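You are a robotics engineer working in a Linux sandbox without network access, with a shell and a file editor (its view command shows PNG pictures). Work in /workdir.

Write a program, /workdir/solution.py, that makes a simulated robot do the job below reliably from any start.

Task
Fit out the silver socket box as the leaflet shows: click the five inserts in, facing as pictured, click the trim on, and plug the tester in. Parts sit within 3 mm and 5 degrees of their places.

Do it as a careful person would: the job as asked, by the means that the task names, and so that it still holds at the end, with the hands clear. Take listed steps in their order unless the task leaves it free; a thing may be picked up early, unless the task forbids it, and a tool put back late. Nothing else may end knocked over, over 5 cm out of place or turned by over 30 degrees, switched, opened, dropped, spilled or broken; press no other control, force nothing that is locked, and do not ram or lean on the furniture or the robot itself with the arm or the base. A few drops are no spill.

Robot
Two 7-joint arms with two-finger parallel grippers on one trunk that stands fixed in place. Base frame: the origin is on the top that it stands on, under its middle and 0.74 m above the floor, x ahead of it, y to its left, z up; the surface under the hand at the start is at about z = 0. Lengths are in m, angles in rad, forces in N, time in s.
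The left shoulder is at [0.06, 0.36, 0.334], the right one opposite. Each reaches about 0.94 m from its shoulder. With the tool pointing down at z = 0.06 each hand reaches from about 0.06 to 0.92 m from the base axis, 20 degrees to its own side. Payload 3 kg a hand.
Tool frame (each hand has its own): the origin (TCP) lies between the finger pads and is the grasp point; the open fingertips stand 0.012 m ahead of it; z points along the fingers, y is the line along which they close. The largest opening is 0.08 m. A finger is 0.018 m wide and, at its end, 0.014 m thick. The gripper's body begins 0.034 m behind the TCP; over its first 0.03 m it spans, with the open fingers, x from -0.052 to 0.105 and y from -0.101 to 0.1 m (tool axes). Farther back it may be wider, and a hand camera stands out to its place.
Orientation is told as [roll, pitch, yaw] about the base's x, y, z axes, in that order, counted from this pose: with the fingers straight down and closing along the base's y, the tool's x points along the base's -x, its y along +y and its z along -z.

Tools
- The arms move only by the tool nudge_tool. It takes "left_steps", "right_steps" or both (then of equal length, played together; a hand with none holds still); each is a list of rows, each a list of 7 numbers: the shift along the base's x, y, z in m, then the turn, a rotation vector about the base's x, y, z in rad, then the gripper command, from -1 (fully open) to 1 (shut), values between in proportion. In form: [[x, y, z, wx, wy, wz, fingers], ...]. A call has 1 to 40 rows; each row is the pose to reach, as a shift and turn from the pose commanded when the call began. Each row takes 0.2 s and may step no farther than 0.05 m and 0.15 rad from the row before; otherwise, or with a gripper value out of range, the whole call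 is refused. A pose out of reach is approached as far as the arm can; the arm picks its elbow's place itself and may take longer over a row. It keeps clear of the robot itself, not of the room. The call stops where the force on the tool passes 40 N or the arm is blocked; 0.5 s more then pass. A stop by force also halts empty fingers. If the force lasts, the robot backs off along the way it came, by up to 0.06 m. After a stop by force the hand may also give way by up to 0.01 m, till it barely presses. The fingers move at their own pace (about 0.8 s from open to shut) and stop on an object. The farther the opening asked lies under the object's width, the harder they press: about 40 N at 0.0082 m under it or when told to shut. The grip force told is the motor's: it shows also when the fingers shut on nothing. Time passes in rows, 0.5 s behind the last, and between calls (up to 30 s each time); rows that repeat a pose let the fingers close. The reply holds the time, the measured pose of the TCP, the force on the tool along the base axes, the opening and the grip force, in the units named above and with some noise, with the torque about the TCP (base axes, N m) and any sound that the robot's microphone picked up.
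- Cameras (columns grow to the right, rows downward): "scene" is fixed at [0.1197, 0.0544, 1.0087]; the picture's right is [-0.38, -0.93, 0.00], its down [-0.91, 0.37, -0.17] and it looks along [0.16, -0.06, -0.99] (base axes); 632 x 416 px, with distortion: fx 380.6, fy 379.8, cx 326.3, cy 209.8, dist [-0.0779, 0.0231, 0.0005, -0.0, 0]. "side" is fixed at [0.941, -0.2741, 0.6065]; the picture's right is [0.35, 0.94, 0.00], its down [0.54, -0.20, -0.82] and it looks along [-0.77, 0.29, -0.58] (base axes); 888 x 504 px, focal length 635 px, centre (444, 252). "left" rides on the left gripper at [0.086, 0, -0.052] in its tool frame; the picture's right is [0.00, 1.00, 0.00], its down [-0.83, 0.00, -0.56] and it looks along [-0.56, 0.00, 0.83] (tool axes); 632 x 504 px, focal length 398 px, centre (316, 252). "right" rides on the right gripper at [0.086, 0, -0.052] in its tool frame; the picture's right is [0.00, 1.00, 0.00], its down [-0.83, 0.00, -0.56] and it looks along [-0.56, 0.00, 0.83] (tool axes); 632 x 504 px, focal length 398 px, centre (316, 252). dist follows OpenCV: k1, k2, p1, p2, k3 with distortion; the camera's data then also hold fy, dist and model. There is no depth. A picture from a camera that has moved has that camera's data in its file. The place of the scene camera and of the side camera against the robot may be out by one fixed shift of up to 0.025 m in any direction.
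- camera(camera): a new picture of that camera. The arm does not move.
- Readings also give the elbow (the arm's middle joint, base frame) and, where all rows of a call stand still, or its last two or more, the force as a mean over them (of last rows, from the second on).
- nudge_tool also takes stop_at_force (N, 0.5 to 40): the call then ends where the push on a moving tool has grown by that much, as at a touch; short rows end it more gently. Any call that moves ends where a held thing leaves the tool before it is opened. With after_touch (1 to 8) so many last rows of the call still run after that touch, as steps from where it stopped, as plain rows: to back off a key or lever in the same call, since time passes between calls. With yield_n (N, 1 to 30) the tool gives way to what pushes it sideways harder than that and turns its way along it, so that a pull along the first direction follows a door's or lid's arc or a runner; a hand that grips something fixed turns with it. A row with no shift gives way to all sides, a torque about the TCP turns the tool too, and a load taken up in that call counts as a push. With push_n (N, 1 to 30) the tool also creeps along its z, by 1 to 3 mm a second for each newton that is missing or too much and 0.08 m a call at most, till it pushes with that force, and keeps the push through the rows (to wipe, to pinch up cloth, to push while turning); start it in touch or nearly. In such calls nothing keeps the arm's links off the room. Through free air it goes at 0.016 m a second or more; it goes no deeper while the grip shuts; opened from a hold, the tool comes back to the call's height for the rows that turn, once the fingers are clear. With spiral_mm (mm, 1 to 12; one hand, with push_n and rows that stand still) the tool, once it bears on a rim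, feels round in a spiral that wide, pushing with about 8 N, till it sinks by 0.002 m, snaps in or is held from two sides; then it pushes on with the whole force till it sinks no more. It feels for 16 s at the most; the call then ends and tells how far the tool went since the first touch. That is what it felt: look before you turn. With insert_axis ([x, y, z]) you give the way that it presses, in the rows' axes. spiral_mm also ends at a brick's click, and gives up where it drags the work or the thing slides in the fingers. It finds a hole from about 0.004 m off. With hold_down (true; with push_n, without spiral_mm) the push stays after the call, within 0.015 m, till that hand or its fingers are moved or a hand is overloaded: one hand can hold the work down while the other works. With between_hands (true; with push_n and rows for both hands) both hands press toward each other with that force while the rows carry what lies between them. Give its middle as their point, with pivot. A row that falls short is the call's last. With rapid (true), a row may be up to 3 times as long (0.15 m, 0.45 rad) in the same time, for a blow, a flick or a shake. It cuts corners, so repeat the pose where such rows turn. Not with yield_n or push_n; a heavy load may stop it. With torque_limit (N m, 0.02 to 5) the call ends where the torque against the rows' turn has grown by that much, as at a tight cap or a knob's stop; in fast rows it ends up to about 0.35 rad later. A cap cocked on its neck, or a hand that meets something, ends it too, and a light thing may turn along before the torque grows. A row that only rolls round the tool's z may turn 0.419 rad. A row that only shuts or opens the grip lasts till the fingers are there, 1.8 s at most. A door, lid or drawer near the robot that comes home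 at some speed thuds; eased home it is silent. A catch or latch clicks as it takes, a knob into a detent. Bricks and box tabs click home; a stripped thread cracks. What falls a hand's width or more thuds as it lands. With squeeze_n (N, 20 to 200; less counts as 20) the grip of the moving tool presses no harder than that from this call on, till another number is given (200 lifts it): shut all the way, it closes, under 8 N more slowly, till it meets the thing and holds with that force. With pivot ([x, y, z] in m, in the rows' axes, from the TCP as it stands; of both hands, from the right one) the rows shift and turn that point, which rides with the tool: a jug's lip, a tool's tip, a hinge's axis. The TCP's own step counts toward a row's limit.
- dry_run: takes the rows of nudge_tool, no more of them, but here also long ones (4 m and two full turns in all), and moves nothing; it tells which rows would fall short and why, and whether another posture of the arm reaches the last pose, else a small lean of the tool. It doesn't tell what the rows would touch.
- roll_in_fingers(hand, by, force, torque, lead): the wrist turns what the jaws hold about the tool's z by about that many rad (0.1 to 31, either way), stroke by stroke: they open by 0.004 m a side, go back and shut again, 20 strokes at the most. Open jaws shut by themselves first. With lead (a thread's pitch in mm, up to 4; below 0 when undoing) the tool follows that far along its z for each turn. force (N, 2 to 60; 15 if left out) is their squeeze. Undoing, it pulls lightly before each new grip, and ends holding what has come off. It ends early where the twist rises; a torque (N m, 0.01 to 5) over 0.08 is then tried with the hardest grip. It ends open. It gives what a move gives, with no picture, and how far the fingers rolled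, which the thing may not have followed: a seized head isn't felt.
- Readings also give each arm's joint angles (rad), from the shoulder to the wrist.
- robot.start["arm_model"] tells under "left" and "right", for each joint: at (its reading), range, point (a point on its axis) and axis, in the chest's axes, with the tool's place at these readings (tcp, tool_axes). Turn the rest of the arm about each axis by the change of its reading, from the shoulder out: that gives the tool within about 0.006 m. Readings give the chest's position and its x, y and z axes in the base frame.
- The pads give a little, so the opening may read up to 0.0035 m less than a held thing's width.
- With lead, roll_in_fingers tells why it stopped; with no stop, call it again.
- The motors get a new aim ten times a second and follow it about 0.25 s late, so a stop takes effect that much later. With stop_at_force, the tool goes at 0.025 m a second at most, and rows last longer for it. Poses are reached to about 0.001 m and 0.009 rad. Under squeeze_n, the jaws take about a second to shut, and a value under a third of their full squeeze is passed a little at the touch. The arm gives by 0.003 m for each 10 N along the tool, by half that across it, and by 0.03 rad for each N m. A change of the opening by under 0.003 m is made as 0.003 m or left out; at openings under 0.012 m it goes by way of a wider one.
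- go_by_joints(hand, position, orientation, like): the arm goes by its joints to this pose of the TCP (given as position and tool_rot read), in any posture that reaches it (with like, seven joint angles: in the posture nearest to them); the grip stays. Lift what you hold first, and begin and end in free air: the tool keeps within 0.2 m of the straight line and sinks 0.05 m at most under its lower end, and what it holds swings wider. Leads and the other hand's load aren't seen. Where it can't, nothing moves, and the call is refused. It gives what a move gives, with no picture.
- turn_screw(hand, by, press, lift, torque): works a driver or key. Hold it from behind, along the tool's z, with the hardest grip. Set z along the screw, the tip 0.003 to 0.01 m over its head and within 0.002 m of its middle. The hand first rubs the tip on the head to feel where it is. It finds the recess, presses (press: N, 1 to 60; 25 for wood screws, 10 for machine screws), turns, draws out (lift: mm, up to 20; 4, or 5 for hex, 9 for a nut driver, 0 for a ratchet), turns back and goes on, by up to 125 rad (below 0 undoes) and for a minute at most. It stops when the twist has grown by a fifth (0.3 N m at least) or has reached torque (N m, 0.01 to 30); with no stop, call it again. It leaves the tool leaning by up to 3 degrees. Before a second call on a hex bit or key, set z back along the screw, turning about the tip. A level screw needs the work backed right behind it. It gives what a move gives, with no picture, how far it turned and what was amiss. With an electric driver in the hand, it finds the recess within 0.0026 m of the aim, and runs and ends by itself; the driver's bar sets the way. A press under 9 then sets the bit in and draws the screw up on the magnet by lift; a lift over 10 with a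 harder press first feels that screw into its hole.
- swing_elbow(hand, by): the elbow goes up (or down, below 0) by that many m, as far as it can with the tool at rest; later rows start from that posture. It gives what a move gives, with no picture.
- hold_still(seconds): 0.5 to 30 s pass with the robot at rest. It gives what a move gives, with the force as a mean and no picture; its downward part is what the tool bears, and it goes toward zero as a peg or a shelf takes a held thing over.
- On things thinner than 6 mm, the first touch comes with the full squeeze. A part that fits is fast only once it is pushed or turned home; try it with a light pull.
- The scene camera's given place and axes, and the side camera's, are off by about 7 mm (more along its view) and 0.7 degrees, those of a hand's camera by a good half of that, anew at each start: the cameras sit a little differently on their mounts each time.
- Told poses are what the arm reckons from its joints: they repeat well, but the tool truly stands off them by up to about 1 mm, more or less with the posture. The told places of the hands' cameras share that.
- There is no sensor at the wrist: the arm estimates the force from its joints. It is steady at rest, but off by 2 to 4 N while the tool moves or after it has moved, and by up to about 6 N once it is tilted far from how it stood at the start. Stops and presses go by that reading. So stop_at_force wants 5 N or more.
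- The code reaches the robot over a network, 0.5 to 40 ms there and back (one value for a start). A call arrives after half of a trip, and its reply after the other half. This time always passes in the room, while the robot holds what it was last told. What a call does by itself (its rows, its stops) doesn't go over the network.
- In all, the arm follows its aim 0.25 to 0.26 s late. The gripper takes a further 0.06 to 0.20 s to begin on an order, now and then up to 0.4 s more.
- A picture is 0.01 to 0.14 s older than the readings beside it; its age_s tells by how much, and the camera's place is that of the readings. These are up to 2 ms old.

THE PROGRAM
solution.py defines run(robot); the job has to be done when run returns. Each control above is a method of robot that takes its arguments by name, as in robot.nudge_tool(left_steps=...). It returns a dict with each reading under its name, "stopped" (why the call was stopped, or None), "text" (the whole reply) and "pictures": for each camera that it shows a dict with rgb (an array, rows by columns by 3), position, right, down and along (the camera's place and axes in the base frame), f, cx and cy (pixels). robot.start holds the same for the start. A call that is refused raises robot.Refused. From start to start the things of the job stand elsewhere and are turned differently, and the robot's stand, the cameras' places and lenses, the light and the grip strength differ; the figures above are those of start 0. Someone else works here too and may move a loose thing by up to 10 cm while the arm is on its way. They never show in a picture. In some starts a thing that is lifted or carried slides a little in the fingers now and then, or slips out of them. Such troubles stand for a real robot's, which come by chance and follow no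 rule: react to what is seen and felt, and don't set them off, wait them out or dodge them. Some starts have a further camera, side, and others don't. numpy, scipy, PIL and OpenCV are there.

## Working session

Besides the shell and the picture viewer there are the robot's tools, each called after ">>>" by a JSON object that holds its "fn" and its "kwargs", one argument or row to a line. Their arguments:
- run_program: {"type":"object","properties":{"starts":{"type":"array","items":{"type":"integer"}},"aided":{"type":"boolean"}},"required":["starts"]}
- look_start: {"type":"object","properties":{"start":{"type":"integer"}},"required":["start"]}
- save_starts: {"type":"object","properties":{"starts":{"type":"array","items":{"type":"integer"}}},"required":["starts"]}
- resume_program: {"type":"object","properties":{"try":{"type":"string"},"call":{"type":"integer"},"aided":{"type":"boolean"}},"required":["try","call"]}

Start 0 reads:
t: 0.0
left_position: [0.5503, 0.1385, 0.347]
left_tool_rot: [0.0, 0.0, 0.0]
left_wrist_force: [0.0, 0.0, 0.0]
left_moment: [0.0, 0.0, 0.0]
left_finger_gap: 0.0799
left_grasp_force: 0.1
left_joint angles: [0.33, -0.04, 0.093, 2.077, 0.003, 1.103, 0.421]
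left_elbow: [0.1229, 0.3301, 0.6528]
right_position: [0.4296, -0.3573, 0.3426]
right_tool_rot: [-0.002, 0.0, 0.0]
right_wrist_force: [0.0, 0.0, 0.0]
right_moment: [0.0, 0.0, 0.0]
right_finger_gap: 0.0799
right_grasp_force: 0.1
right_joint angles: [0.019, -0.565, -0.01, 2.594, -0.007, 1.114, 0.014]
right_elbow: [-0.0398, -0.363, 0.6451]
chest position: [0.0, 0.0001, 0.3342]
chest axes: [[1.0, 0.0, 0.0], [0.0, 1.0, 0.0], [0.0, 0.0, 1.0]]
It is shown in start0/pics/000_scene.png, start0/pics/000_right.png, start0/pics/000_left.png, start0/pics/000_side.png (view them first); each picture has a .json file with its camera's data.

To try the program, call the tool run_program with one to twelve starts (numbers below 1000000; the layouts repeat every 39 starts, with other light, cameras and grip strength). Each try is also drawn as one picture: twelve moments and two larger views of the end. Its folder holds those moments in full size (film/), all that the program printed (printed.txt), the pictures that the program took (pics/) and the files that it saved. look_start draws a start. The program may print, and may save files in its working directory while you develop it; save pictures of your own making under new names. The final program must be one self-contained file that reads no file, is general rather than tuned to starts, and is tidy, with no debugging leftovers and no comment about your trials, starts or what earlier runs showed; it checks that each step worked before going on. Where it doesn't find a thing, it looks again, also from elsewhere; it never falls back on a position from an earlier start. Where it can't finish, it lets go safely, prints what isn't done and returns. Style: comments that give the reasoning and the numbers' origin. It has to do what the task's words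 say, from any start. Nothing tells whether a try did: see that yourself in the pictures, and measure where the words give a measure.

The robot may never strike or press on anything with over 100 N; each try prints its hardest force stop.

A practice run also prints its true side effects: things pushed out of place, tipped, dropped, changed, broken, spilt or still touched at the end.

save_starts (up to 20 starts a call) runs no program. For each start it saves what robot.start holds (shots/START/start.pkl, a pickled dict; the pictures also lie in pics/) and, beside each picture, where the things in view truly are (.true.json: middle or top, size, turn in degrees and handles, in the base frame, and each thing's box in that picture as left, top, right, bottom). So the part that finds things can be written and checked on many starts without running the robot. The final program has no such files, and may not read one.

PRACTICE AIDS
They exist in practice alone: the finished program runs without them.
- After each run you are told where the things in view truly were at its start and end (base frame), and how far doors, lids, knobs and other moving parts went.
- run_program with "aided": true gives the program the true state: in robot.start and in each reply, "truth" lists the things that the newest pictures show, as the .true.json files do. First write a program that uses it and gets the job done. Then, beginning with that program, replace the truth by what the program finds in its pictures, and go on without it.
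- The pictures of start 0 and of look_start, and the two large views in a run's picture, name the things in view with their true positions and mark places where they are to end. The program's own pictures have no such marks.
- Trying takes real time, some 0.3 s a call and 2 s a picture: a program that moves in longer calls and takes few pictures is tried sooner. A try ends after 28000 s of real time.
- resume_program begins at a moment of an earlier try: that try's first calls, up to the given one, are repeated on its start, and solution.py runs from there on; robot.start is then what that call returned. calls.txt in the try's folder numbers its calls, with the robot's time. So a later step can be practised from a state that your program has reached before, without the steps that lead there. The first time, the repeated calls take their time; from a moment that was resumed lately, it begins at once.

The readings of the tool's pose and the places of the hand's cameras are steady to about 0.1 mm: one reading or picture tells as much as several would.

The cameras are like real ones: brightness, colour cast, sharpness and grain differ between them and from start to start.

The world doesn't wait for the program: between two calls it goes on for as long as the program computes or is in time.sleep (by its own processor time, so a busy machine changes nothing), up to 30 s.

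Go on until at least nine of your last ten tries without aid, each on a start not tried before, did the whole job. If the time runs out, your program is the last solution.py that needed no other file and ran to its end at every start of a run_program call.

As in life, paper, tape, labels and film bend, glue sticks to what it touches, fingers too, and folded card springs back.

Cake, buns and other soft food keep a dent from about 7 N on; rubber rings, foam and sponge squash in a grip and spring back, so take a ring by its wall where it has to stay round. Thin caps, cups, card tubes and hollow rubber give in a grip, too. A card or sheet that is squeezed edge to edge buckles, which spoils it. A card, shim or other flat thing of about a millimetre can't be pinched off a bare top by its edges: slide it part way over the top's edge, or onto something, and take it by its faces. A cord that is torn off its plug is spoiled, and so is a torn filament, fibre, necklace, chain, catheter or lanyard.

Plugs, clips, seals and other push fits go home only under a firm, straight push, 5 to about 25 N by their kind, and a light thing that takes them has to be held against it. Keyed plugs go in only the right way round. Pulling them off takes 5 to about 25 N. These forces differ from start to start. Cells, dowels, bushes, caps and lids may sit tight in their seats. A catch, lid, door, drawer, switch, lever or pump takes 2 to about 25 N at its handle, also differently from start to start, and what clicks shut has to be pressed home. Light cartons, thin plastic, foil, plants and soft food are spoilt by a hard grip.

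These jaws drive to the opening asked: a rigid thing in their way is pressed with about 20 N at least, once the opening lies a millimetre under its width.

```bash
cd /workdir && ls -laR . | head -50 && cat start0/pics/*.json; nproc; free -g; python3 -V; pip list 2>/dev/null
```

```text
.:
total 16
drwxr-xr-x  4 agent agent 4096 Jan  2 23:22 .
drwxr-xr-x 22 root  root  4096 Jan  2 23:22 ..
drwxr-xr-x  2 agent agent 4096 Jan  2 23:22 pics
drwxr-xr-x  3 agent agent 4096 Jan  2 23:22 start0

./pics:
total 8
drwxr-xr-x 2 agent agent 4096 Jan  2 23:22 .
drwxr-xr-x 4 agent agent 4096 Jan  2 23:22 ..

./start0:
total 12
drwxr-xr-x 3 agent agent 4096 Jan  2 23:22 .
drwxr-xr-x 4 agent agent 4096 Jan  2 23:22 ..
drwxr-xr-x 2 agent agent 4096 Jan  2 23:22 pics

./start0/pics:
total 1736
drwxr-xr-x 2 agent agent   4096 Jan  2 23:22 .
drwxr-xr-x 3 agent agent   4096 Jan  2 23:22 ..
-rw-r--r-- 1 agent agent    196 Jan  1  1970 000_left.json
-rw-r--r-- 1 agent agent 422291 Jan  1  1970 000_left.png
-rw-r--r-- 1 agent agent    197 Jan  1  1970 000_right.json
-rw-r--r-- 1 agent agent 334489 Jan  1  1970 000_right.png
-rw-r--r-- 1 agent agent    274 Jan  1  1970 000_scene.json
-rw-r--r-- 1 agent agent 353104 Jan  1  1970 000_scene.png
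-rw-r--r-- 1 agent agent    196 Jan  1  1970 000_side.json
-rw-r--r-- 1 agent agent 634770 Jan  1  1970 000_side.png
{"position": [0.4639, 0.1394, 0.3984], "right": [0.0005, 1.0, 0.0003], "down": [0.8268, -0.0006, 0.5625], "along": [0.5625, -0.0001, -0.8268], "f": 397.6, "cx": 316.0, "cy": 252.0, "age_s": 0.051}{"position": [0.3435, -0.3581, 0.3943], "right": [0.0012, 1.0, -0.0013], "down": [0.8269, -0.0003, 0.5623], "along": [0.5623, -0.0018, -0.8269], "f": 397.6, "cx": 316.0, "cy": 252.0, "age_s": 0.02}{"position": [0.1197, 0.0544, 1.0087], "right": [-0.3784, -0.9256, 0.0], "down": [-0.9122, 0.3729, -0.1696], "along": [0.157, -0.0642, -0.9855], "f": 380.6, "cx": 326.3, "cy": 209.8, "fy": 379.8, "dist": [-0.0779, 0.0231, 0.0005, -0.0, 0], "model": "radial", "age_s": 0.086}{"position": [0.941, -0.2741, 0.6065], "right": [0.3505, 0.9366, 0.0], "down": [0.539, -0.2017, -0.8178], "along": [-0.7659, 0.2866, -0.5755], "f": 635.3, "cx": 444.0, "cy": 252.0, "age_s": 0.107}2
               total        used        free      shared  buff/cache   available
Mem:               3           0           3           0           0           3
Swap:              0           0           0
Python 3.13.15
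```

View /workdir/start0/pics/000_scene.png

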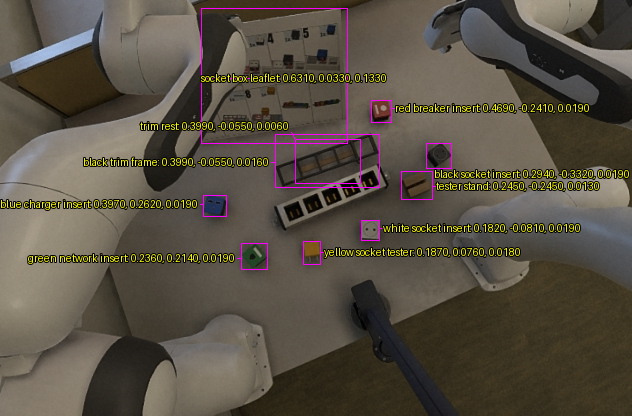

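View /workdir/start0/pics/000_right.png

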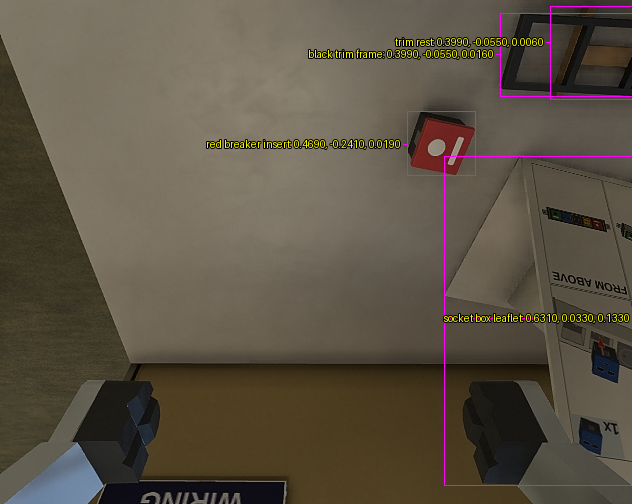

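View /workdir/start0/pics/000_left.png

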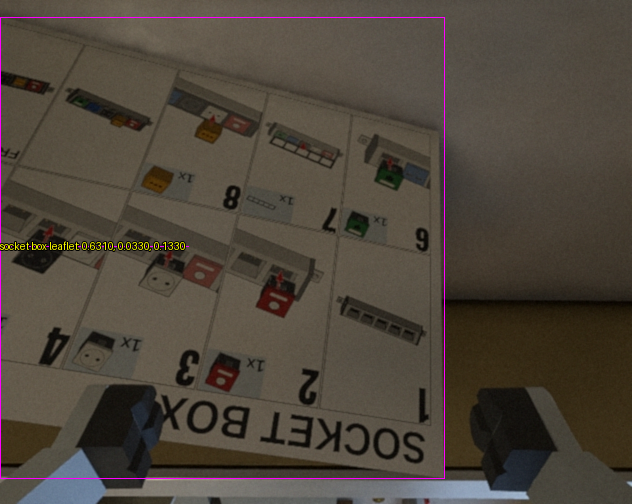

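View /workdir/start0/pics/000_side.png

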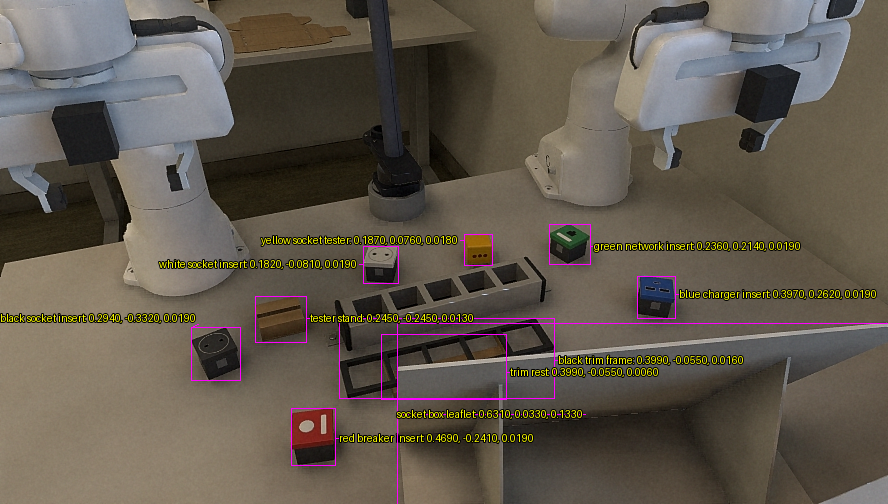

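>>> {"fn": "save_starts", "kwargs": {
  "starts": [0,1,2,3,4,5,6,7,8,9,10,11,12,13,14,15,16,17,18,19]
}}

```text
shots/0: start.pkl, pics/000_scene.true.json, pics/000_right.true.json, pics/000_left.true.json, pics/000_side.true.json
shots/1: start.pkl, pics/000_scene.true.json, pics/000_right.true.json, pics/000_left.true.json, pics/000_side.true.json
shots/2: start.pkl, pics/000_scene.true.json, pics/000_right.true.json, pics/000_left.true.json, pics/000_side.true.json
shots/3: start.pkl, pics/000_scene.true.json, pics/000_right.true.json, pics/000_left.true.json, pics/000_side.true.json
shots/4: start.pkl, pics/000_scene.true.json, pics/000_right.true.json, pics/000_left.true.json, pics/000_side.true.json
shots/5: start.pkl, pics/000_scene.true.json, pics/000_right.true.json, pics/000_left.true.json, pics/000_side.true.json
shots/6: start.pkl, pics/000_scene.true.json, pics/000_right.true.json, pics/000_left.true.json, pics/000_side.true.json
shots/7: start.pkl, pics/000_scene.true.json, pics/000_right.true.json, pics/000_left.true.json, pics/000_side.true.json
shots/8: start.pkl, pics/000_scene.true.json, pics/000_right.true.json, pics/000_left.true.json, pics/000_side.true.json
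shots/9: start.pkl, pics/000_scene.true.json, pics/000_right.true.json, pics/000_left.true.json, pics/000_side.true.json
shots/10: start.pkl, pics/000_scene.true.json, pics/000_right.true.json, pics/000_left.true.json, pics/000_side.true.json
shots/11: start.pkl, pics/000_scene.true.json, pics/000_right.true.json, pics/000_left.true.json, pics/000_side.true.json
shots/12: start.pkl, pics/000_scene.true.json, pics/000_right.true.json, pics/000_left.true.json, pics/000_side.true.json
shots/13: start.pkl, pics/000_scene.true.json, pics/000_right.true.json, pics/000_left.true.json, pics/000_side.true.json
shots/14: start.pkl, pics/000_scene.true.json, pics/000_right.true.json, pics/000_left.true.json, pics/000_side.true.json
shots/15: start.pkl, pics/000_scene.true.json, pics/000_right.true.json, pics/000_left.true.json, pics/000_side.true.json
shots/16: start.pkl, pics/000_scene.true.json, pics/000_right.true.json, pics/000_left.true.json, pics/000_side.true.json
shots/17: start.pkl, pics/000_scene.true.json, pics/000_right.true.json, pics/000_left.true.json, pics/000_side.true.json
shots/18: start.pkl, pics/000_scene.true.json, pics/000_right.true.json, pics/000_left.true.json, pics/000_side.true.json
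shots/19: start.pkl, pics/000_scene.true.json, pics/000_right.true.json, pics/000_left.true.json, pics/000_side.true.json
```

>>> {"fn": "save_starts", "kwargs": {
  "starts": [20,21,22,23,24,25,26,27]
}}

```text
shots/20: start.pkl, pics/000_scene.true.json, pics/000_right.true.json, pics/000_left.true.json, pics/000_side.true.json
shots/21: start.pkl, pics/000_scene.true.json, pics/000_right.true.json, pics/000_left.true.json, pics/000_side.true.json
shots/22: start.pkl, pics/000_scene.true.json, pics/000_right.true.json, pics/000_left.true.json, pics/000_side.true.json
shots/23: start.pkl, pics/000_scene.true.json, pics/000_right.true.json, pics/000_left.true.json, pics/000_side.true.json
shots/24: start.pkl, pics/000_scene.true.json, pics/000_right.true.json, pics/000_left.true.json, pics/000_side.true.json
shots/25: start.pkl, pics/000_scene.true.json, pics/000_right.true.json, pics/000_left.true.json, pics/000_side.true.json
shots/26: start.pkl, pics/000_scene.true.json, pics/000_right.true.json, pics/000_left.true.json, pics/000_side.true.json
shots/27: start.pkl, pics/000_scene.true.json, pics/000_right.true.json, pics/000_left.true.json, pics/000_side.true.json
```

```bash
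cd /workdir && ls shots/*/pics | head -40; cat shots/0/pics/000_scene.true.json; python3 -c "
import pickle
d=pickle.load(open('shots/0/start.pkl','rb'))
for k,v in d.items():
    if k!='pictures': print(k,':',v)
for k,v in d['pictures'].items(): print(k,{a:(b if a!='rgb' else b.shape) for a,b in v.items()})
import cv2,scipy,numpy;print(cv2.__version__,scipy.__version__,numpy.__version__)
"; python3 -c "help('modules')" | tail -90; which gcc g++ cc
```

```text
shots/0/pics:
000_left.json
000_left.png
000_left.true.json
000_right.json
000_right.png
000_right.true.json
000_scene.json
000_scene.png
000_scene.true.json
000_side.json
000_side.png
000_side.true.json

shots/1/pics:
000_left.json
000_left.png
000_left.true.json
000_right.json
000_right.png
000_right.true.json
000_scene.json
000_scene.png
000_scene.true.json
000_side.json
000_side.png
000_side.true.json

shots/10/pics:
000_left.json
000_left.png
000_left.true.json
000_right.json
000_right.png
000_right.true.json
000_scene.json
000_scene.png
000_scene.true.json
000_side.json
000_side.png
{"time_s": 0.0, "things": [{"name": "red breaker insert", "centre": [0.469, -0.241, 0.019], "size": [0.045, 0.045, 0.038], "yaw": 168.0, "tilt": 0, "foot_top_z": [0.0, 0.038], "box": [371, 100, 391, 122]}, {"name": "white socket insert", "centre": [0.182, -0.081, 0.019], "size": [0.045, 0.045, 0.038], "yaw": -116.0, "tilt": 0, "foot_top_z": [0.0, 0.038], "box": [361, 220, 379, 240]}, {"name": "black socket insert", "centre": [0.294, -0.332, 0.019], "size": [0.045, 0.045, 0.038], "yaw": 103.0, "tilt": 0, "foot_top_z": [0.0, 0.038], "box": [426, 143, 451, 168]}, {"name": "blue charger insert", "centre": [0.397, 0.262, 0.019], "size": [0.045, 0.045, 0.038], "yaw": -123.0, "tilt": 0, "foot_top_z": [0.0, 0.038], "box": [203, 195, 226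, 216]}, {"name": "green network insert", "centre": [0.236, 0.214, 0.019], "size": [0.045, 0.045, 0.038], "yaw": -163.0, "tilt": 0, "foot_top_z": [0.0, 0.038], "box": [241, 243, 267, 269]}, {"name": "black trim frame", "centre": [0.399, -0.055, 0.016], "size": [0.272, 0.058, 0.008], "yaw": -93.0, "tilt": 0, "foot_top_z": [0.012, 0.02], "box": [275, 134, 379, 187]}, {"name": "yellow socket tester", "centre": [0.187, 0.076, 0.018], "size": [0.04, 0.036, 0.055], "yaw": 76.0, "tilt": 90, "foot_top_z": [0.0, 0.036], "box": [303, 241, 320, 264]}, {"name": "socket box leaflet", "centre": [0.631, 0.033, 0.133], "size": [0.42, 0.193, 0.265], "yaw": -104.0, "tilt": 0, "foot_top_z": [0.0, 0.265], "box": [201, 8, 347, 143]}, {"name": "tester stand", "centre": [0.245, -0.245, 0.013], "size": [0.06, 0.052, 0.025], "yaw": -90.0, "tilt": 0, "foot_top_z": [0.0, 0.025], "box": [401, 171, 432, 199]}, {"name": "trim rest", "centre": [0.399, -0.055, 0.006], "size": [0.162, 0.072, 0.012], "yaw": -93.0, "tilt": 0, "foot_top_z": [0.0, 0.012], "box": [295, 139, 360, 183]}]}stopped : None
text : t: 0.0
left_position: [0.5503, 0.1385, 0.347]
left_tool_rot: [0.0, 0.0, 0.0]
left_wrist_force: [0.0, 0.0, 0.0]
left_moment: [0.0, 0.0, 0.0]
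left_finger_gap: 0.0799
left_grasp_force: 0.1
left_joint angles: [0.33, -0.04, 0.093, 2.077, 0.003, 1.103, 0.421]
left_elbow: [0.1229, 0.3301, 0.6528]
right_position: [0.4296, -0.3573, 0.3426]
right_tool_rot: [-0.002, 0.0, 0.0]
right_wrist_force: [0.0, 0.0, 0.0]
right_moment: [0.0, 0.0, 0.0]
right_finger_gap: 0.0799
right_grasp_force: 0.1
right_joint angles: [0.019, -0.565, -0.01, 2.594, -0.007, 1.114, 0.014]
right_elbow: [-0.0398, -0.363, 0.6451]
chest position: [0.0, 0.0001, 0.3342]
chest axes: [[1.0, 0.0, 0.0], [0.0, 1.0, 0.0], [0.0, 0.0, 1.0]]
t : 0.0
left_position : [0.5503, 0.1385, 0.347]
left_tool_rot : [0.0, 0.0, 0.0]
left_wrist_force : [0.0, 0.0, 0.0]
left_moment : [0.0, 0.0, 0.0]
left_finger_gap : 0.0799
left_grasp_force : 0.1
left_joint angles : [0.33, -0.04, 0.093, 2.077, 0.003, 1.103, 0.421]
left_elbow : [0.1229, 0.3301, 0.6528]
right_position : [0.4296, -0.3573, 0.3426]
right_tool_rot : [-0.002, 0.0, 0.0]
right_wrist_force : [0.0, 0.0, 0.0]
right_moment : [0.0, 0.0, 0.0]
right_finger_gap : 0.0799
right_grasp_force : 0.1
right_joint angles : [0.019, -0.565, -0.01, 2.594, -0.007, 1.114, 0.014]
right_elbow : [-0.0398, -0.363, 0.6451]
chest position : [0.0, 0.0001, 0.3342]
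chest axes : [[1.0, 0.0, 0.0], [0.0, 1.0, 0.0], [0.0, 0.0, 1.0]]
arm_model : {'left': {'at': [0.33057, -0.03962, 0.09285, 2.07712, 0.00401, 1.10357, 0.4215], 'range': [[-2.86234, 2.86234], [-1.72788, 1.72788], [-2.86234, 2.86234], [0.10472, 3.03687], [-2.86234, 2.86234], [-0.57596, 3.12414], [-3.64774, 2.07694]], 'point': [[0.06, 0.36, 0.0], [0.06, 0.36, 0.0], [0.0482, 0.3641, 0.3158], [0.1233, 0.3302, 0.319], [0.47, 0.1745, 0.2199], [0.47, 0.1745, 0.2199], [0.5503, 0.1385, 0.1129]], 'axis': [[0.0, 0.0, -1.0], [0.3245, 0.9459, 0.0], [0.0375, -0.0129, -0.9992], [0.4107, 0.9118, 0.0037], [-0.8149, 0.3652, 0.4501], [0.409, 0.9125, 0.0], [-0.0003, 0.0001, 1.0]], 'slides': [False, False, False, False, False, False, False], 'tcp': [0.5503, 0.1384, 0.0129], 'tool_axes': [[-1.0, -0.0001, -0.0003], [-0.0001, 1.0, -0.0001], [0.0003, -0.0001, -1.0]]}, 'right': {'at': [0.0192, -0.56566, -0.0103, 2.59304, -0.00768, 1.11422, 0.01449], 'range': [[-2.86234, 2.86234], [-1.72788, 1.72788], [-2.86234, 2.86234], [0.10472, 3.03687], [-2.86234, 2.86234], [-0.57596, 3.12414], [-3.64774, 2.07694]], 'point': [[0.06, -0.36, 0.0], [0.06, -0.36, 0.0], [-0.1093, -0.3632, 0.2668], [-0.0397, -0.3628, 0.311], [0.3413, -0.3582, 0.2158], [0.3413, -0.3582, 0.2158], [0.4293, -0.3572, 0.1088]], 'axis': [[0.0, 0.0, 1.0], [-0.0192, 0.9998, 0.0], [-0.5359, -0.0103, 0.8442], [-0.0105, 0.9999, 0.0055], [0.8975, 0.0119, -0.4409], [-0.0139, 0.9999, -0.0014], [0.0, -0.0014, -1.0]], 'slides': [False, False, False, False, False, False, False], 'tcp': [0.4293, -0.3573, 0.0088], 'tool_axes': [[-1.0, 0.0005, 0.0], [0.0005, 1.0, -0.0014], [0.0, -0.0014, -1.0]]}}
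scene {'position': array([0.1197, 0.0544, 1.0087]), 'right': array([-0.3784, -0.9256,  0.    ]), 'down': array([-0.9122,  0.3729, -0.1696]), 'along': array([ 0.157 , -0.0642, -0.9855]), 'f': 380.6, 'cx': 326.3, 'cy': 209.8, 'fy': 379.8, 'dist': array([-0.0779,  0.0231,  0.0005, -0.    ,  0.    ]), 'model': 'radial', 'age_s': 0.086, 'rgb': (416, 632, 3)}
right {'position': array([ 0.3435, -0.3581,  0.3943]), 'right': array([ 0.0012,  1.    , -0.0013]), 'down': array([ 8.269e-01, -3.000e-04,  5.623e-01]), 'along': array([ 0.5623, -0.0018, -0.8269]), 'f': 397.6, 'cx': 316.0, 'cy': 252.0, 'age_s': 0.02, 'rgb': (504, 632, 3)}
left {'position': array([0.4639, 0.1394, 0.3984]), 'right': array([5.e-04, 1.e+00, 3.e-04]), 'down': array([ 8.268e-01, -6.000e-04,  5.625e-01]), 'along': array([ 5.625e-01, -1.000e-04, -8.268e-01]), 'f': 397.6, 'cx': 316.0, 'cy': 252.0, 'age_s': 0.051, 'rgb': (504, 632, 3)}
side {'position': array([ 0.941 , -0.2741,  0.6065]), 'right': array([0.3505, 0.9366, 0.    ]), 'down': array([ 0.539 , -0.2017, -0.8178]), 'along': array([-0.7659,  0.2866, -0.5755]), 'f': 635.3, 'cx': 444.0, 'cy': 252.0, 'age_s': 0.107, 'rgb': (504, 888, 3)}
4.12.0 1.16.1 2.3.5

Please wait a moment while I gather a list of all available modules...

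OpenGL              _stat               fcntl               readline
PIL                 _statistics         filecmp             reprlib
__future__          _string             fileinput           resource
__hello__           _strptime           fnmatch             rlcompleter
__phello__          _struct             fractions           robot_link
_abc                _suggestions        fsspec              runpy
_aix_support        _symtable           ftplib              sched
_android_support    _sysconfig          functools           scipy
_apple_support      _sysconfigdata__linux_x86_64-linux-gnu gc                  secrets
_ast                _testbuffer         genericpath         select
_asyncio            _testcapi           getopt              selectors
_bisect             _testclinic         getpass             shelve
_blake2             _testclinic_limited gettext             shlex
_bz2                _testexternalinspection glfw                shutil
_codecs             _testimportmultiple glob                signal
_codecs_cn          _testinternalcapi   graphlib            site
_codecs_hk          _testlimitedcapi    grp                 smtplib
_codecs_iso2022     _testmultiphase     gzip                socket
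_codecs_jp          _testsinglephase    hashlib             socketserver
_codecs_kr          _thread             heapq               sqlite3
_codecs_tw          _threading_local    hmac                sre_compile
_collections        _tokenize           html                sre_constants
_collections_abc    _tracemalloc        http                sre_parse
_colorize           _typing             idlelib             ssl
_compat_pickle      _uuid               imaplib             stat
_compression        _warnings           importlib           statistics
_contextvars        _weakref            importlib_resources string
_csv                _weakrefset         inspect             stringprep
_ctypes             _xxtestfuzz         io                  struct
_ctypes_test        _zoneinfo           ipaddress           subprocess
_curses             abc                 itertools           symtable
_curses_panel       absl                json                sys
_datetime           antigravity         keyword             sysconfig
_dbm                argparse            linecache           syslog
_decimal            array               locale              tabnanny
_elementtree        ast                 logging             tarfile
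_functools          asyncio             lzma                tempfile
_gdbm               atexit              mailbox             termios
_hashlib            base64              marshal             test
_heapq              bdb                 math                textwrap
_imp                binascii            mimetypes           this
_interpchannels     bisect              mmap                threading
_interpqueues       builtins            modulefinder        time
_interpreters       bz2                 mujoco              timeit
_io                 cProfile            multiprocessing     tkinter
_ios_support        calendar            netrc               token
_json               cmath               ntpath              tokenize
_locale             cmd                 nturl2path          tomllib
_lsprof             code                numbers             trace
_lzma               codecs              numpy               traceback
_markupbase         codeop              opcode              tracemalloc
_md5                collections         operator            tty
_multibytecodec     colorsys            optparse            turtle
_multiprocessing    compileall          os                  turtledemo
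_opcode             concurrent          pathlib             types
_opcode_metadata    configparser        pdb                 typing
_operator           contextlib          pickle              typing_extensions
_osx_support        contextvars         pickletools         unicodedata
_pickle             copy                pkgutil             unittest
_posixshmem         copyreg             platform            urllib
_posixsubprocess    csv                 plistlib            uuid
_py_abc             ctypes              poplib              venv
_pydatetime         curses              posix               warnings
_pydecimal          cv2                 posixpath           wave
_pyio               dataclasses         pprint              weakref
_pylong             datetime            profile             webbrowser
_pyrepl             dbm                 pstats              wsgiref
_queue              decimal             pty                 xml
_random             difflib             pwd                 xmlrpc
_sha1               dis                 py_compile          xxlimited
_sha2               doctest             pyclbr              xxlimited_35
_sha3               email               pydoc               xxsubtype
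_signal             encodings           pydoc_data          zipapp
_sitebuiltins       ensurepip           pyexpat             zipfile
_socket             enum                queue               zipimport
_sqlite3            errno               quopri              zipp
_sre                etils               random              zlib
_ssl                faulthandler        re                  zoneinfo

Enter any module name to get more help.  Or, type "modules spam" to search
for modules whose name or summary contain the string "spam".
which: no gcc in (/usr/local/sbin:/usr/local/bin:/usr/sbin:/usr/bin:/sbin:/bin)
which: no g++ in (/usr/local/sbin:/usr/local/bin:/usr/sbin:/usr/bin:/sbin:/bin)
which: no cc in (/usr/local/sbin:/usr/local/bin:/usr/sbin:/usr/bin:/sbin:/bin)
```

```bash
cd /workdir && mkdir -p dev v && cat > dev/mont.py <<'E'
import cv2, numpy as np, sys
def mont(ims, cols, scale=1.0, labels=None):
    h=max(i.shape[0] for i in ims); w=max(i.shape[1] for i in ims)
    rows=(len(ims)+cols-1)//cols
    M=np.zeros((rows*h,cols*w,3),np.uint8)
    for k,i in enumerate(ims):
        if i.ndim==2: i=np.dstack([i]*3)
        i=np.ascontiguousarray(i).copy()
        if labels: cv2.putText(i,str(labels[k]),(3,14),0,0.5,(0,255,255),1)
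        M[k//cols*h:k//cols*h+i.shape[0],k%cols*w:k%cols*w+i.shape[1]]=i
    return cv2.resize(M,None,fx=scale,fy=scale,interpolation=cv2.INTER_AREA if scale<1 else cv2.INTER_CUBIC)
if __name__=='__main__':
    out,cols,scale=sys.argv[1],int(sys.argv[2]),float(sys.argv[3])
    cv2.imwrite(out,mont([cv2.imread(f) for f in sys.argv[4:]],cols,scale,[f[-30:] for f in sys.argv[4:]]))
E
python3 dev/mont.py v/a.png 3 1 shots/{1..9}/pics/000_scene.png
python3 dev/mont.py v/b.png 3 1 shots/{10..18}/pics/000_scene.png
python3 - <<'E'
import json,pickle,glob
for s in range(28):
    d=pickle.load(open(f'shots/{s}/start.pkl','rb'))
    p=d['pictures']
    print(s,list(p),p['scene']['position'],p['scene']['along'],p['scene']['f'],p['scene']['rgb'].shape,p['left']['f'],p['left']['rgb'].shape,'dist' in p['left'],d['left_position'],d['right_position'],d['arm_model']['left']['point'][0],d['chest position'])
for s in range(6):
    T={}
    for f in glob.glob(f'shots/{s}/pics/*.true.json'):
        for t in json.load(open(f))['things']: T[t['name']]=t
    print(s)
    for n,t in sorted(T.items()): print('  ',n,t['centre'],t['size'],t['yaw'],t['tilt'])
E
```

```text
0 ['scene', 'right', 'left', 'side'] [0.1197 0.0544 1.0087] [ 0.157  -0.0642 -0.9855] 380.6 (416, 632, 3) 397.6 (504, 632, 3) False [0.5503, 0.1385, 0.347] [0.4296, -0.3573, 0.3426] [0.06, 0.36, 0.0] [0.0, 0.0001, 0.3342]
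1 ['scene', 'right', 'left', 'side'] [-0.0297 -0.0085  1.0594] [ 0.2465  0.0238 -0.9689] 430.6 (416, 632, 3) 397.6 (504, 632, 3) False [0.4579, 0.2479, 0.3396] [0.5864, -0.2647, 0.3311] [0.06, 0.36, 0.0] [-0.0, -0.0001, 0.334]
2 ['scene', 'right', 'left', 'side'] [0.0508 0.0209 1.041 ] [ 0.1825 -0.0115 -0.9831] 372.1 (416, 632, 3) 397.6 (504, 632, 3) False [0.5787, 0.0694, 0.2733] [0.4792, -0.3985, 0.2958] [0.06, 0.36, 0.0] [0.0001, 0.0, 0.3339]
3 ['scene', 'right', 'left', 'side'] [-0.1169 -0.0794  1.0416] [ 0.2876  0.0981 -0.9527] 331.8 (416, 632, 3) 397.6 (504, 632, 3) False [0.512, 0.1301, 0.3481] [0.5054, -0.3495, 0.306] [0.06, 0.36, 0.0] [0.0, -0.0, 0.3342]
4 ['scene', 'right', 'left', 'side'] [-0.0744  0.0056  1.3734] [ 0.2167 -0.0019 -0.9762] 527.7 (416, 632, 3) 397.6 (504, 632, 3) False [0.5796, 0.1595, 0.3505] [0.5266, -0.2986, 0.2959] [0.06, 0.36, 0.0] [-0.0002, -0.0001, 0.3342]
5 ['scene', 'right', 'left', 'side'] [0.0505 0.1665 1.0327] [ 0.1558 -0.0382 -0.9871] 428.6 (416, 632, 3) 397.6 (504, 632, 3) False [0.492, 0.4572, 0.2644] [0.5573, -0.0542, 0.3235] [0.06, 0.36, 0.0] [0.0001, 0.0001, 0.3341]
6 ['scene', 'right', 'left', 'side'] [ 2.0000e-04 -1.2000e-01  1.0134e+00] [ 0.2779  0.1833 -0.943 ] 308.1 (416, 632, 3) 397.6 (504, 632, 3) False [0.6726, 0.1631, 0.3578] [0.5368, -0.2581, 0.262] [0.06, 0.36, 0.0] [-0.0, 0.0001, 0.334]
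7 ['scene', 'right', 'left', 'side'] [ 0.0382 -0.194   1.057 ] [ 0.2257  0.1531 -0.9621] 456.0 (416, 632, 3) 397.6 (504, 632, 3) False [0.6082, -0.0154, 0.3112] [0.4564, -0.487, 0.2824] [0.06, 0.36, 0.0] [-0.0, 0.0001, 0.3342]
8 ['scene', 'right', 'left', 'side'] [-0.0845 -0.1645  1.0057] [ 0.3272  0.1939 -0.9249] 382.4 (416, 632, 3) 397.6 (504, 632, 3) False [0.5226, 0.2046, 0.3088] [0.5048, -0.3189, 0.2608] [0.06, 0.36, 0.0] [-0.0, 0.0, 0.3341]
9 ['scene', 'right', 'left', 'side'] [-0.2113 -0.0208  1.3388] [ 0.273   0.0302 -0.9615] 520.5 (416, 632, 3) 397.6 (504, 632, 3) False [0.5551, 0.071, 0.2763] [0.4607, -0.3341, 0.2766] [0.06, 0.36, 0.0] [0.0001, 0.0001, 0.3339]
10 ['scene', 'right', 'left', 'side'] [ 0.1506 -0.0473  1.1068] [ 0.0922 -0.0625 -0.9938] 313.4 (416, 632, 3) 397.6 (504, 632, 3) False [0.6472, -0.0213, 0.2769] [0.3979, -0.4911, 0.2998] [0.06, 0.36, 0.0] [-0.0, -0.0, 0.334]
11 ['scene', 'right', 'left', 'side'] [ 0.0282 -0.0851  1.1023] [ 0.1814  0.118  -0.9763] 443.3 (416, 632, 3) 397.6 (504, 632, 3) False [0.5461, 0.1431, 0.3301] [0.5513, -0.3833, 0.3597] [0.06, 0.36, 0.0] [-0.0001, 0.0, 0.3341]
12 ['scene', 'right', 'left', 'side'] [-0.0872  0.0813  1.022 ] [ 0.3936 -0.0406 -0.9184] 361.8 (416, 632, 3) 397.6 (504, 632, 3) False [0.4627, 0.2538, 0.308] [0.6218, -0.163, 0.3569] [0.06, 0.36, 0.0] [0.0, 0.0001, 0.3339]
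13 ['scene', 'right', 'left', 'side'] [0.109  0.1018 1.0346] [ 0.1175 -0.0068 -0.9931] 398.1 (416, 632, 3) 397.6 (504, 632, 3) False [0.5086, 0.3102, 0.3404] [0.5599, -0.088, 0.3468] [0.06, 0.36, 0.0] [-0.0, -0.0001, 0.3341]
14 ['scene', 'right', 'left', 'side'] [-0.0464  0.0517  0.9848] [ 0.3393 -0.1143 -0.9337] 393.0 (416, 632, 3) 397.6 (504, 632, 3) False [0.6214, 0.2089, 0.2908] [0.5397, -0.3011, 0.2852] [0.06, 0.36, 0.0] [0.0001, 0.0001, 0.3338]
15 ['scene', 'right', 'left', 'side'] [-0.0277  0.0116  1.0144] [ 0.3047 -0.0522 -0.951 ] 389.4 (416, 632, 3) 397.6 (504, 632, 3) False [0.6605, 0.1833, 0.263] [0.4501, -0.2668, 0.3558] [0.06, 0.36, 0.0] [0.0001, -0.0001, 0.334]
16 ['scene', 'right', 'left', 'side'] [-0.1495  0.1243  1.0502] [ 0.403  -0.1162 -0.9078] 414.1 (416, 632, 3) 397.6 (504, 632, 3) False [0.5322, 0.1378, 0.313] [0.5229, -0.3983, 0.2814] [0.06, 0.36, 0.0] [0.0, -0.0001, 0.3341]
17 ['scene', 'right', 'left', 'side'] [-0.0887  0.1085  1.3256] [ 0.2741 -0.0961 -0.9569] 527.7 (416, 632, 3) 397.6 (504, 632, 3) False [0.5844, 0.2103, 0.3218] [0.47, -0.332, 0.343] [0.06, 0.36, 0.0] [0.0001, -0.0, 0.3341]
18 ['scene', 'right', 'left', 'side'] [-0.075  -0.1068  1.374 ] [ 0.2313  0.0985 -0.9679] 527.7 (416, 632, 3) 397.6 (504, 632, 3) False [0.6363, 0.2564, 0.3037] [0.541, -0.2428, 0.2809] [0.06, 0.36, 0.0] [-0.0001, 0.0002, 0.334]
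19 ['scene', 'right', 'left', 'side'] [-0.0696  0.0872  1.0669] [ 0.3631 -0.0563 -0.93  ] 393.7 (416, 632, 3) 397.6 (504, 632, 3) False [0.5381, 0.2545, 0.3325] [0.6358, -0.2837, 0.2888] [0.06, 0.36, 0.0] [0.0001, -0.0, 0.334]
20 ['scene', 'right', 'left', 'side'] [ 0.0271 -0.0985  1.0499] [ 0.1506  0.016  -0.9885] 423.0 (416, 632, 3) 397.6 (504, 632, 3) False [0.5157, -0.0054, 0.2576] [0.3384, -0.4931, 0.3258] [0.06, 0.36, 0.0] [-0.0001, 0.0002, 0.334]
21 ['scene', 'right', 'left', 'side'] [ 0.031  -0.0975  1.0252] [ 0.2278  0.1441 -0.963 ] 459.6 (416, 632, 3) 397.6 (504, 632, 3) False [0.5202, 0.1935, 0.322] [0.4612, -0.2696, 0.3386] [0.06, 0.36, 0.0] [0.0001, 0.0001, 0.3341]
22 ['scene', 'right', 'left', 'side'] [-3.0000e-04 -6.8000e-03  1.0508e+00] [ 0.2153  0.0672 -0.9742] 435.8 (416, 632, 3) 397.6 (504, 632, 3) False [0.506, 0.3359, 0.2587] [0.4802, -0.1876, 0.3464] [0.06, 0.36, 0.0] [0.0001, -0.0002, 0.334]
23 ['scene', 'right', 'left', 'side'] [0.1423 0.0949 1.0181] [ 0.0273 -0.0848 -0.996 ] 383.5 (416, 632, 3) 397.6 (504, 632, 3) False [0.5402, 0.2104, 0.2756] [0.4928, -0.2036, 0.3596] [0.06, 0.36, 0.0] [-0.0001, -0.0, 0.3342]
24 ['scene', 'right', 'left', 'side'] [-0.045   0.0193  1.0195] [ 0.2878 -0.0963 -0.9528] 368.7 (416, 632, 3) 397.6 (504, 632, 3) False [0.5468, -0.0342, 0.3144] [0.476, -0.4738, 0.2884] [0.06, 0.36, 0.0] [-0.0001, 0.0, 0.334]
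25 ['scene', 'right', 'left', 'side'] [ 0.0597 -0.1288  1.0206] [ 0.2249  0.2362 -0.9453] 344.9 (416, 632, 3) 397.6 (504, 632, 3) False [0.5751, 0.344, 0.3101] [0.6405, -0.1364, 0.2724] [0.06, 0.36, 0.0] [-0.0, 0.0002, 0.3339]
26 ['scene', 'right', 'left', 'side'] [ 0.101  -0.0259  1.0419] [ 0.138  -0.0013 -0.9904] 417.8 (416, 632, 3) 397.6 (504, 632, 3) False [0.6618, 0.0468, 0.2896] [0.4662, -0.3144, 0.3078] [0.06, 0.36, 0.0] [-0.0, -0.0001, 0.3342]
27 ['scene', 'right', 'left', 'side'] [ 0.0114 -0.0083  1.0362] [ 0.3104 -0.0461 -0.9495] 527.7 (416, 632, 3) 397.6 (504, 632, 3) False [0.5315, -0.0509, 0.3175] [0.4078, -0.4185, 0.3232] [0.06, 0.36, 0.0] [0.0, -0.0001, 0.334]
0
   black socket insert [0.294, -0.332, 0.019] [0.045, 0.045, 0.038] 103.0 0
   black trim frame [0.399, -0.055, 0.016] [0.272, 0.058, 0.008] -93.0 0
   blue charger insert [0.397, 0.262, 0.019] [0.045, 0.045, 0.038] -123.0 0
   green network insert [0.236, 0.214, 0.019] [0.045, 0.045, 0.038] -163.0 0
   red breaker insert [0.469, -0.241, 0.019] [0.045, 0.045, 0.038] 168.0 0
   socket box leaflet [0.631, 0.033, 0.133] [0.42, 0.193, 0.265] -104.0 0
   tester stand [0.245, -0.245, 0.013] [0.06, 0.052, 0.025] -90.0 0
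   trim rest [0.399, -0.055, 0.006] [0.162, 0.072, 0.012] -93.0 0
   white socket insert [0.182, -0.081, 0.019] [0.045, 0.045, 0.038] -116.0 0
   yellow socket tester [0.187, 0.076, 0.018] [0.04, 0.036, 0.055] 76.0 90
1
   black socket insert [0.131, -0.037, 0.019] [0.045, 0.045, 0.038] 167.0 0
   black trim frame [0.398, 0.101, 0.016] [0.272, 0.058, 0.008] -98.0 0
   blue charger insert [0.397, 0.332, 0.019] [0.045, 0.045, 0.038] 81.0 0
   green network insert [0.216, 0.254, 0.019] [0.045, 0.045, 0.038] -141.0 0
   red breaker insert [0.217, 0.018, 0.019] [0.045, 0.045, 0.038] -131.0 0
   socket box leaflet [0.654, 0.149, 0.133] [0.42, 0.193, 0.265] -89.0 0
   trim rest [0.398, 0.101, 0.006] [0.162, 0.072, 0.012] -98.0 0
   white socket insert [0.494, 0.037, 0.019] [0.045, 0.045, 0.038] 27.0 0
   yellow socket tester [0.421, -0.231, 0.018] [0.04, 0.036, 0.055] 12.0 90
2
   black socket insert [0.111, -0.002, 0.019] [0.045, 0.045, 0.038] -132.0 0
   black trim frame [0.379, -0.007, 0.016] [0.272, 0.058, 0.008] -89.0 0
   blue charger insert [0.194, 0.009, 0.019] [0.045, 0.045, 0.038] -4.0 0
   green network insert [0.226, 0.243, 0.019] [0.045, 0.045, 0.038] -17.0 0
   red breaker insert [0.306, -0.323, 0.019] [0.045, 0.045, 0.038] 23.0 0
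   socket box leaflet [0.601, -0.079, 0.133] [0.42, 0.193, 0.265] -95.0 0
   trim rest [0.379, -0.007, 0.006] [0.162, 0.072, 0.012] -89.0 0
   white socket insert [0.408, 0.28, 0.019] [0.045, 0.045, 0.038] 74.0 0
   yellow socket tester [0.322, -0.198, 0.018] [0.04, 0.036, 0.055] -122.0 90
3
   black socket insert [0.044, -0.188, 0.019] [0.045, 0.045, 0.038] -103.0 0
   black trim frame [0.389, 0.026, 0.016] [0.272, 0.058, 0.008] -88.0 0
   blue charger insert [0.199, 0.037, 0.019] [0.045, 0.045, 0.038] -119.0 0
   green network insert [0.472, 0.181, 0.019] [0.045, 0.045, 0.038] 120.0 0
   red breaker insert [0.167, -0.181, 0.019] [0.045, 0.045, 0.038] -122.0 0
   socket box leaflet [0.65, 0.047, 0.133] [0.42, 0.193, 0.265] -87.0 0
   tester stand [0.245, -0.245, 0.013] [0.06, 0.052, 0.025] -90.0 0
   trim rest [0.389, 0.026, 0.006] [0.162, 0.072, 0.012] -88.0 0
   white socket insert [0.275, 0.291, 0.019] [0.045, 0.045, 0.038] -7.0 0
   yellow socket tester [0.491, -0.031, 0.018] [0.04, 0.036, 0.055] -38.0 90
4
   black socket insert [0.256, -0.27, 0.019] [0.045, 0.045, 0.038] -165.0 0
   black trim frame [0.425, 0.025, 0.016] [0.272, 0.058, 0.008] -81.0 0
   blue charger insert [0.419, 0.32, 0.019] [0.045, 0.045, 0.038] 44.0 0
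   green network insert [0.217, 0.052, 0.019] [0.045, 0.045, 0.038] -154.0 0
   red breaker insert [0.135, 0.1, 0.019] [0.045, 0.045, 0.038] -150.0 0
   socket box leaflet [0.595, 0.21, 0.133] [0.42, 0.193, 0.265] -90.0 0
   tester stand [0.245, -0.095, 0.013] [0.06, 0.052, 0.025] -90.0 0
   trim rest [0.425, 0.025, 0.006] [0.162, 0.072, 0.012] -81.0 0
   white socket insert [0.143, 0.195, 0.019] [0.045, 0.045, 0.038] 170.0 0
   yellow socket tester [0.156, -0.139, 0.018] [0.04, 0.036, 0.055] -24.0 90
5
   black socket insert [0.458, 0.078, 0.019] [0.045, 0.045, 0.038] 6.0 0
   black trim frame [0.35, 0.087, 0.016] [0.272, 0.058, 0.008] -97.0 0
   blue charger insert [0.361, 0.341, 0.019] [0.045, 0.045, 0.038] 105.0 0
   green network insert [0.294, 0.419, 0.019] [0.045, 0.045, 0.038] 98.0 0
   keypad lock leaflet [0.9, -0.025, 0.133] [0.42, 0.193, 0.265] 90.0 0
   red breaker insert [0.237, -0.129, 0.019] [0.045, 0.045, 0.038] 43.0 0
   socket box leaflet [0.614, 0.274, 0.133] [0.42, 0.193, 0.265] -88.0 0
   trim rest [0.35, 0.087, 0.006] [0.162, 0.072, 0.012] -97.0 0
   white socket insert [0.191, 0.378, 0.019] [0.045, 0.045, 0.038] -178.0 0
   yellow socket tester [0.101, 0.011, 0.018] [0.04, 0.036, 0.055] -46.0 90
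```

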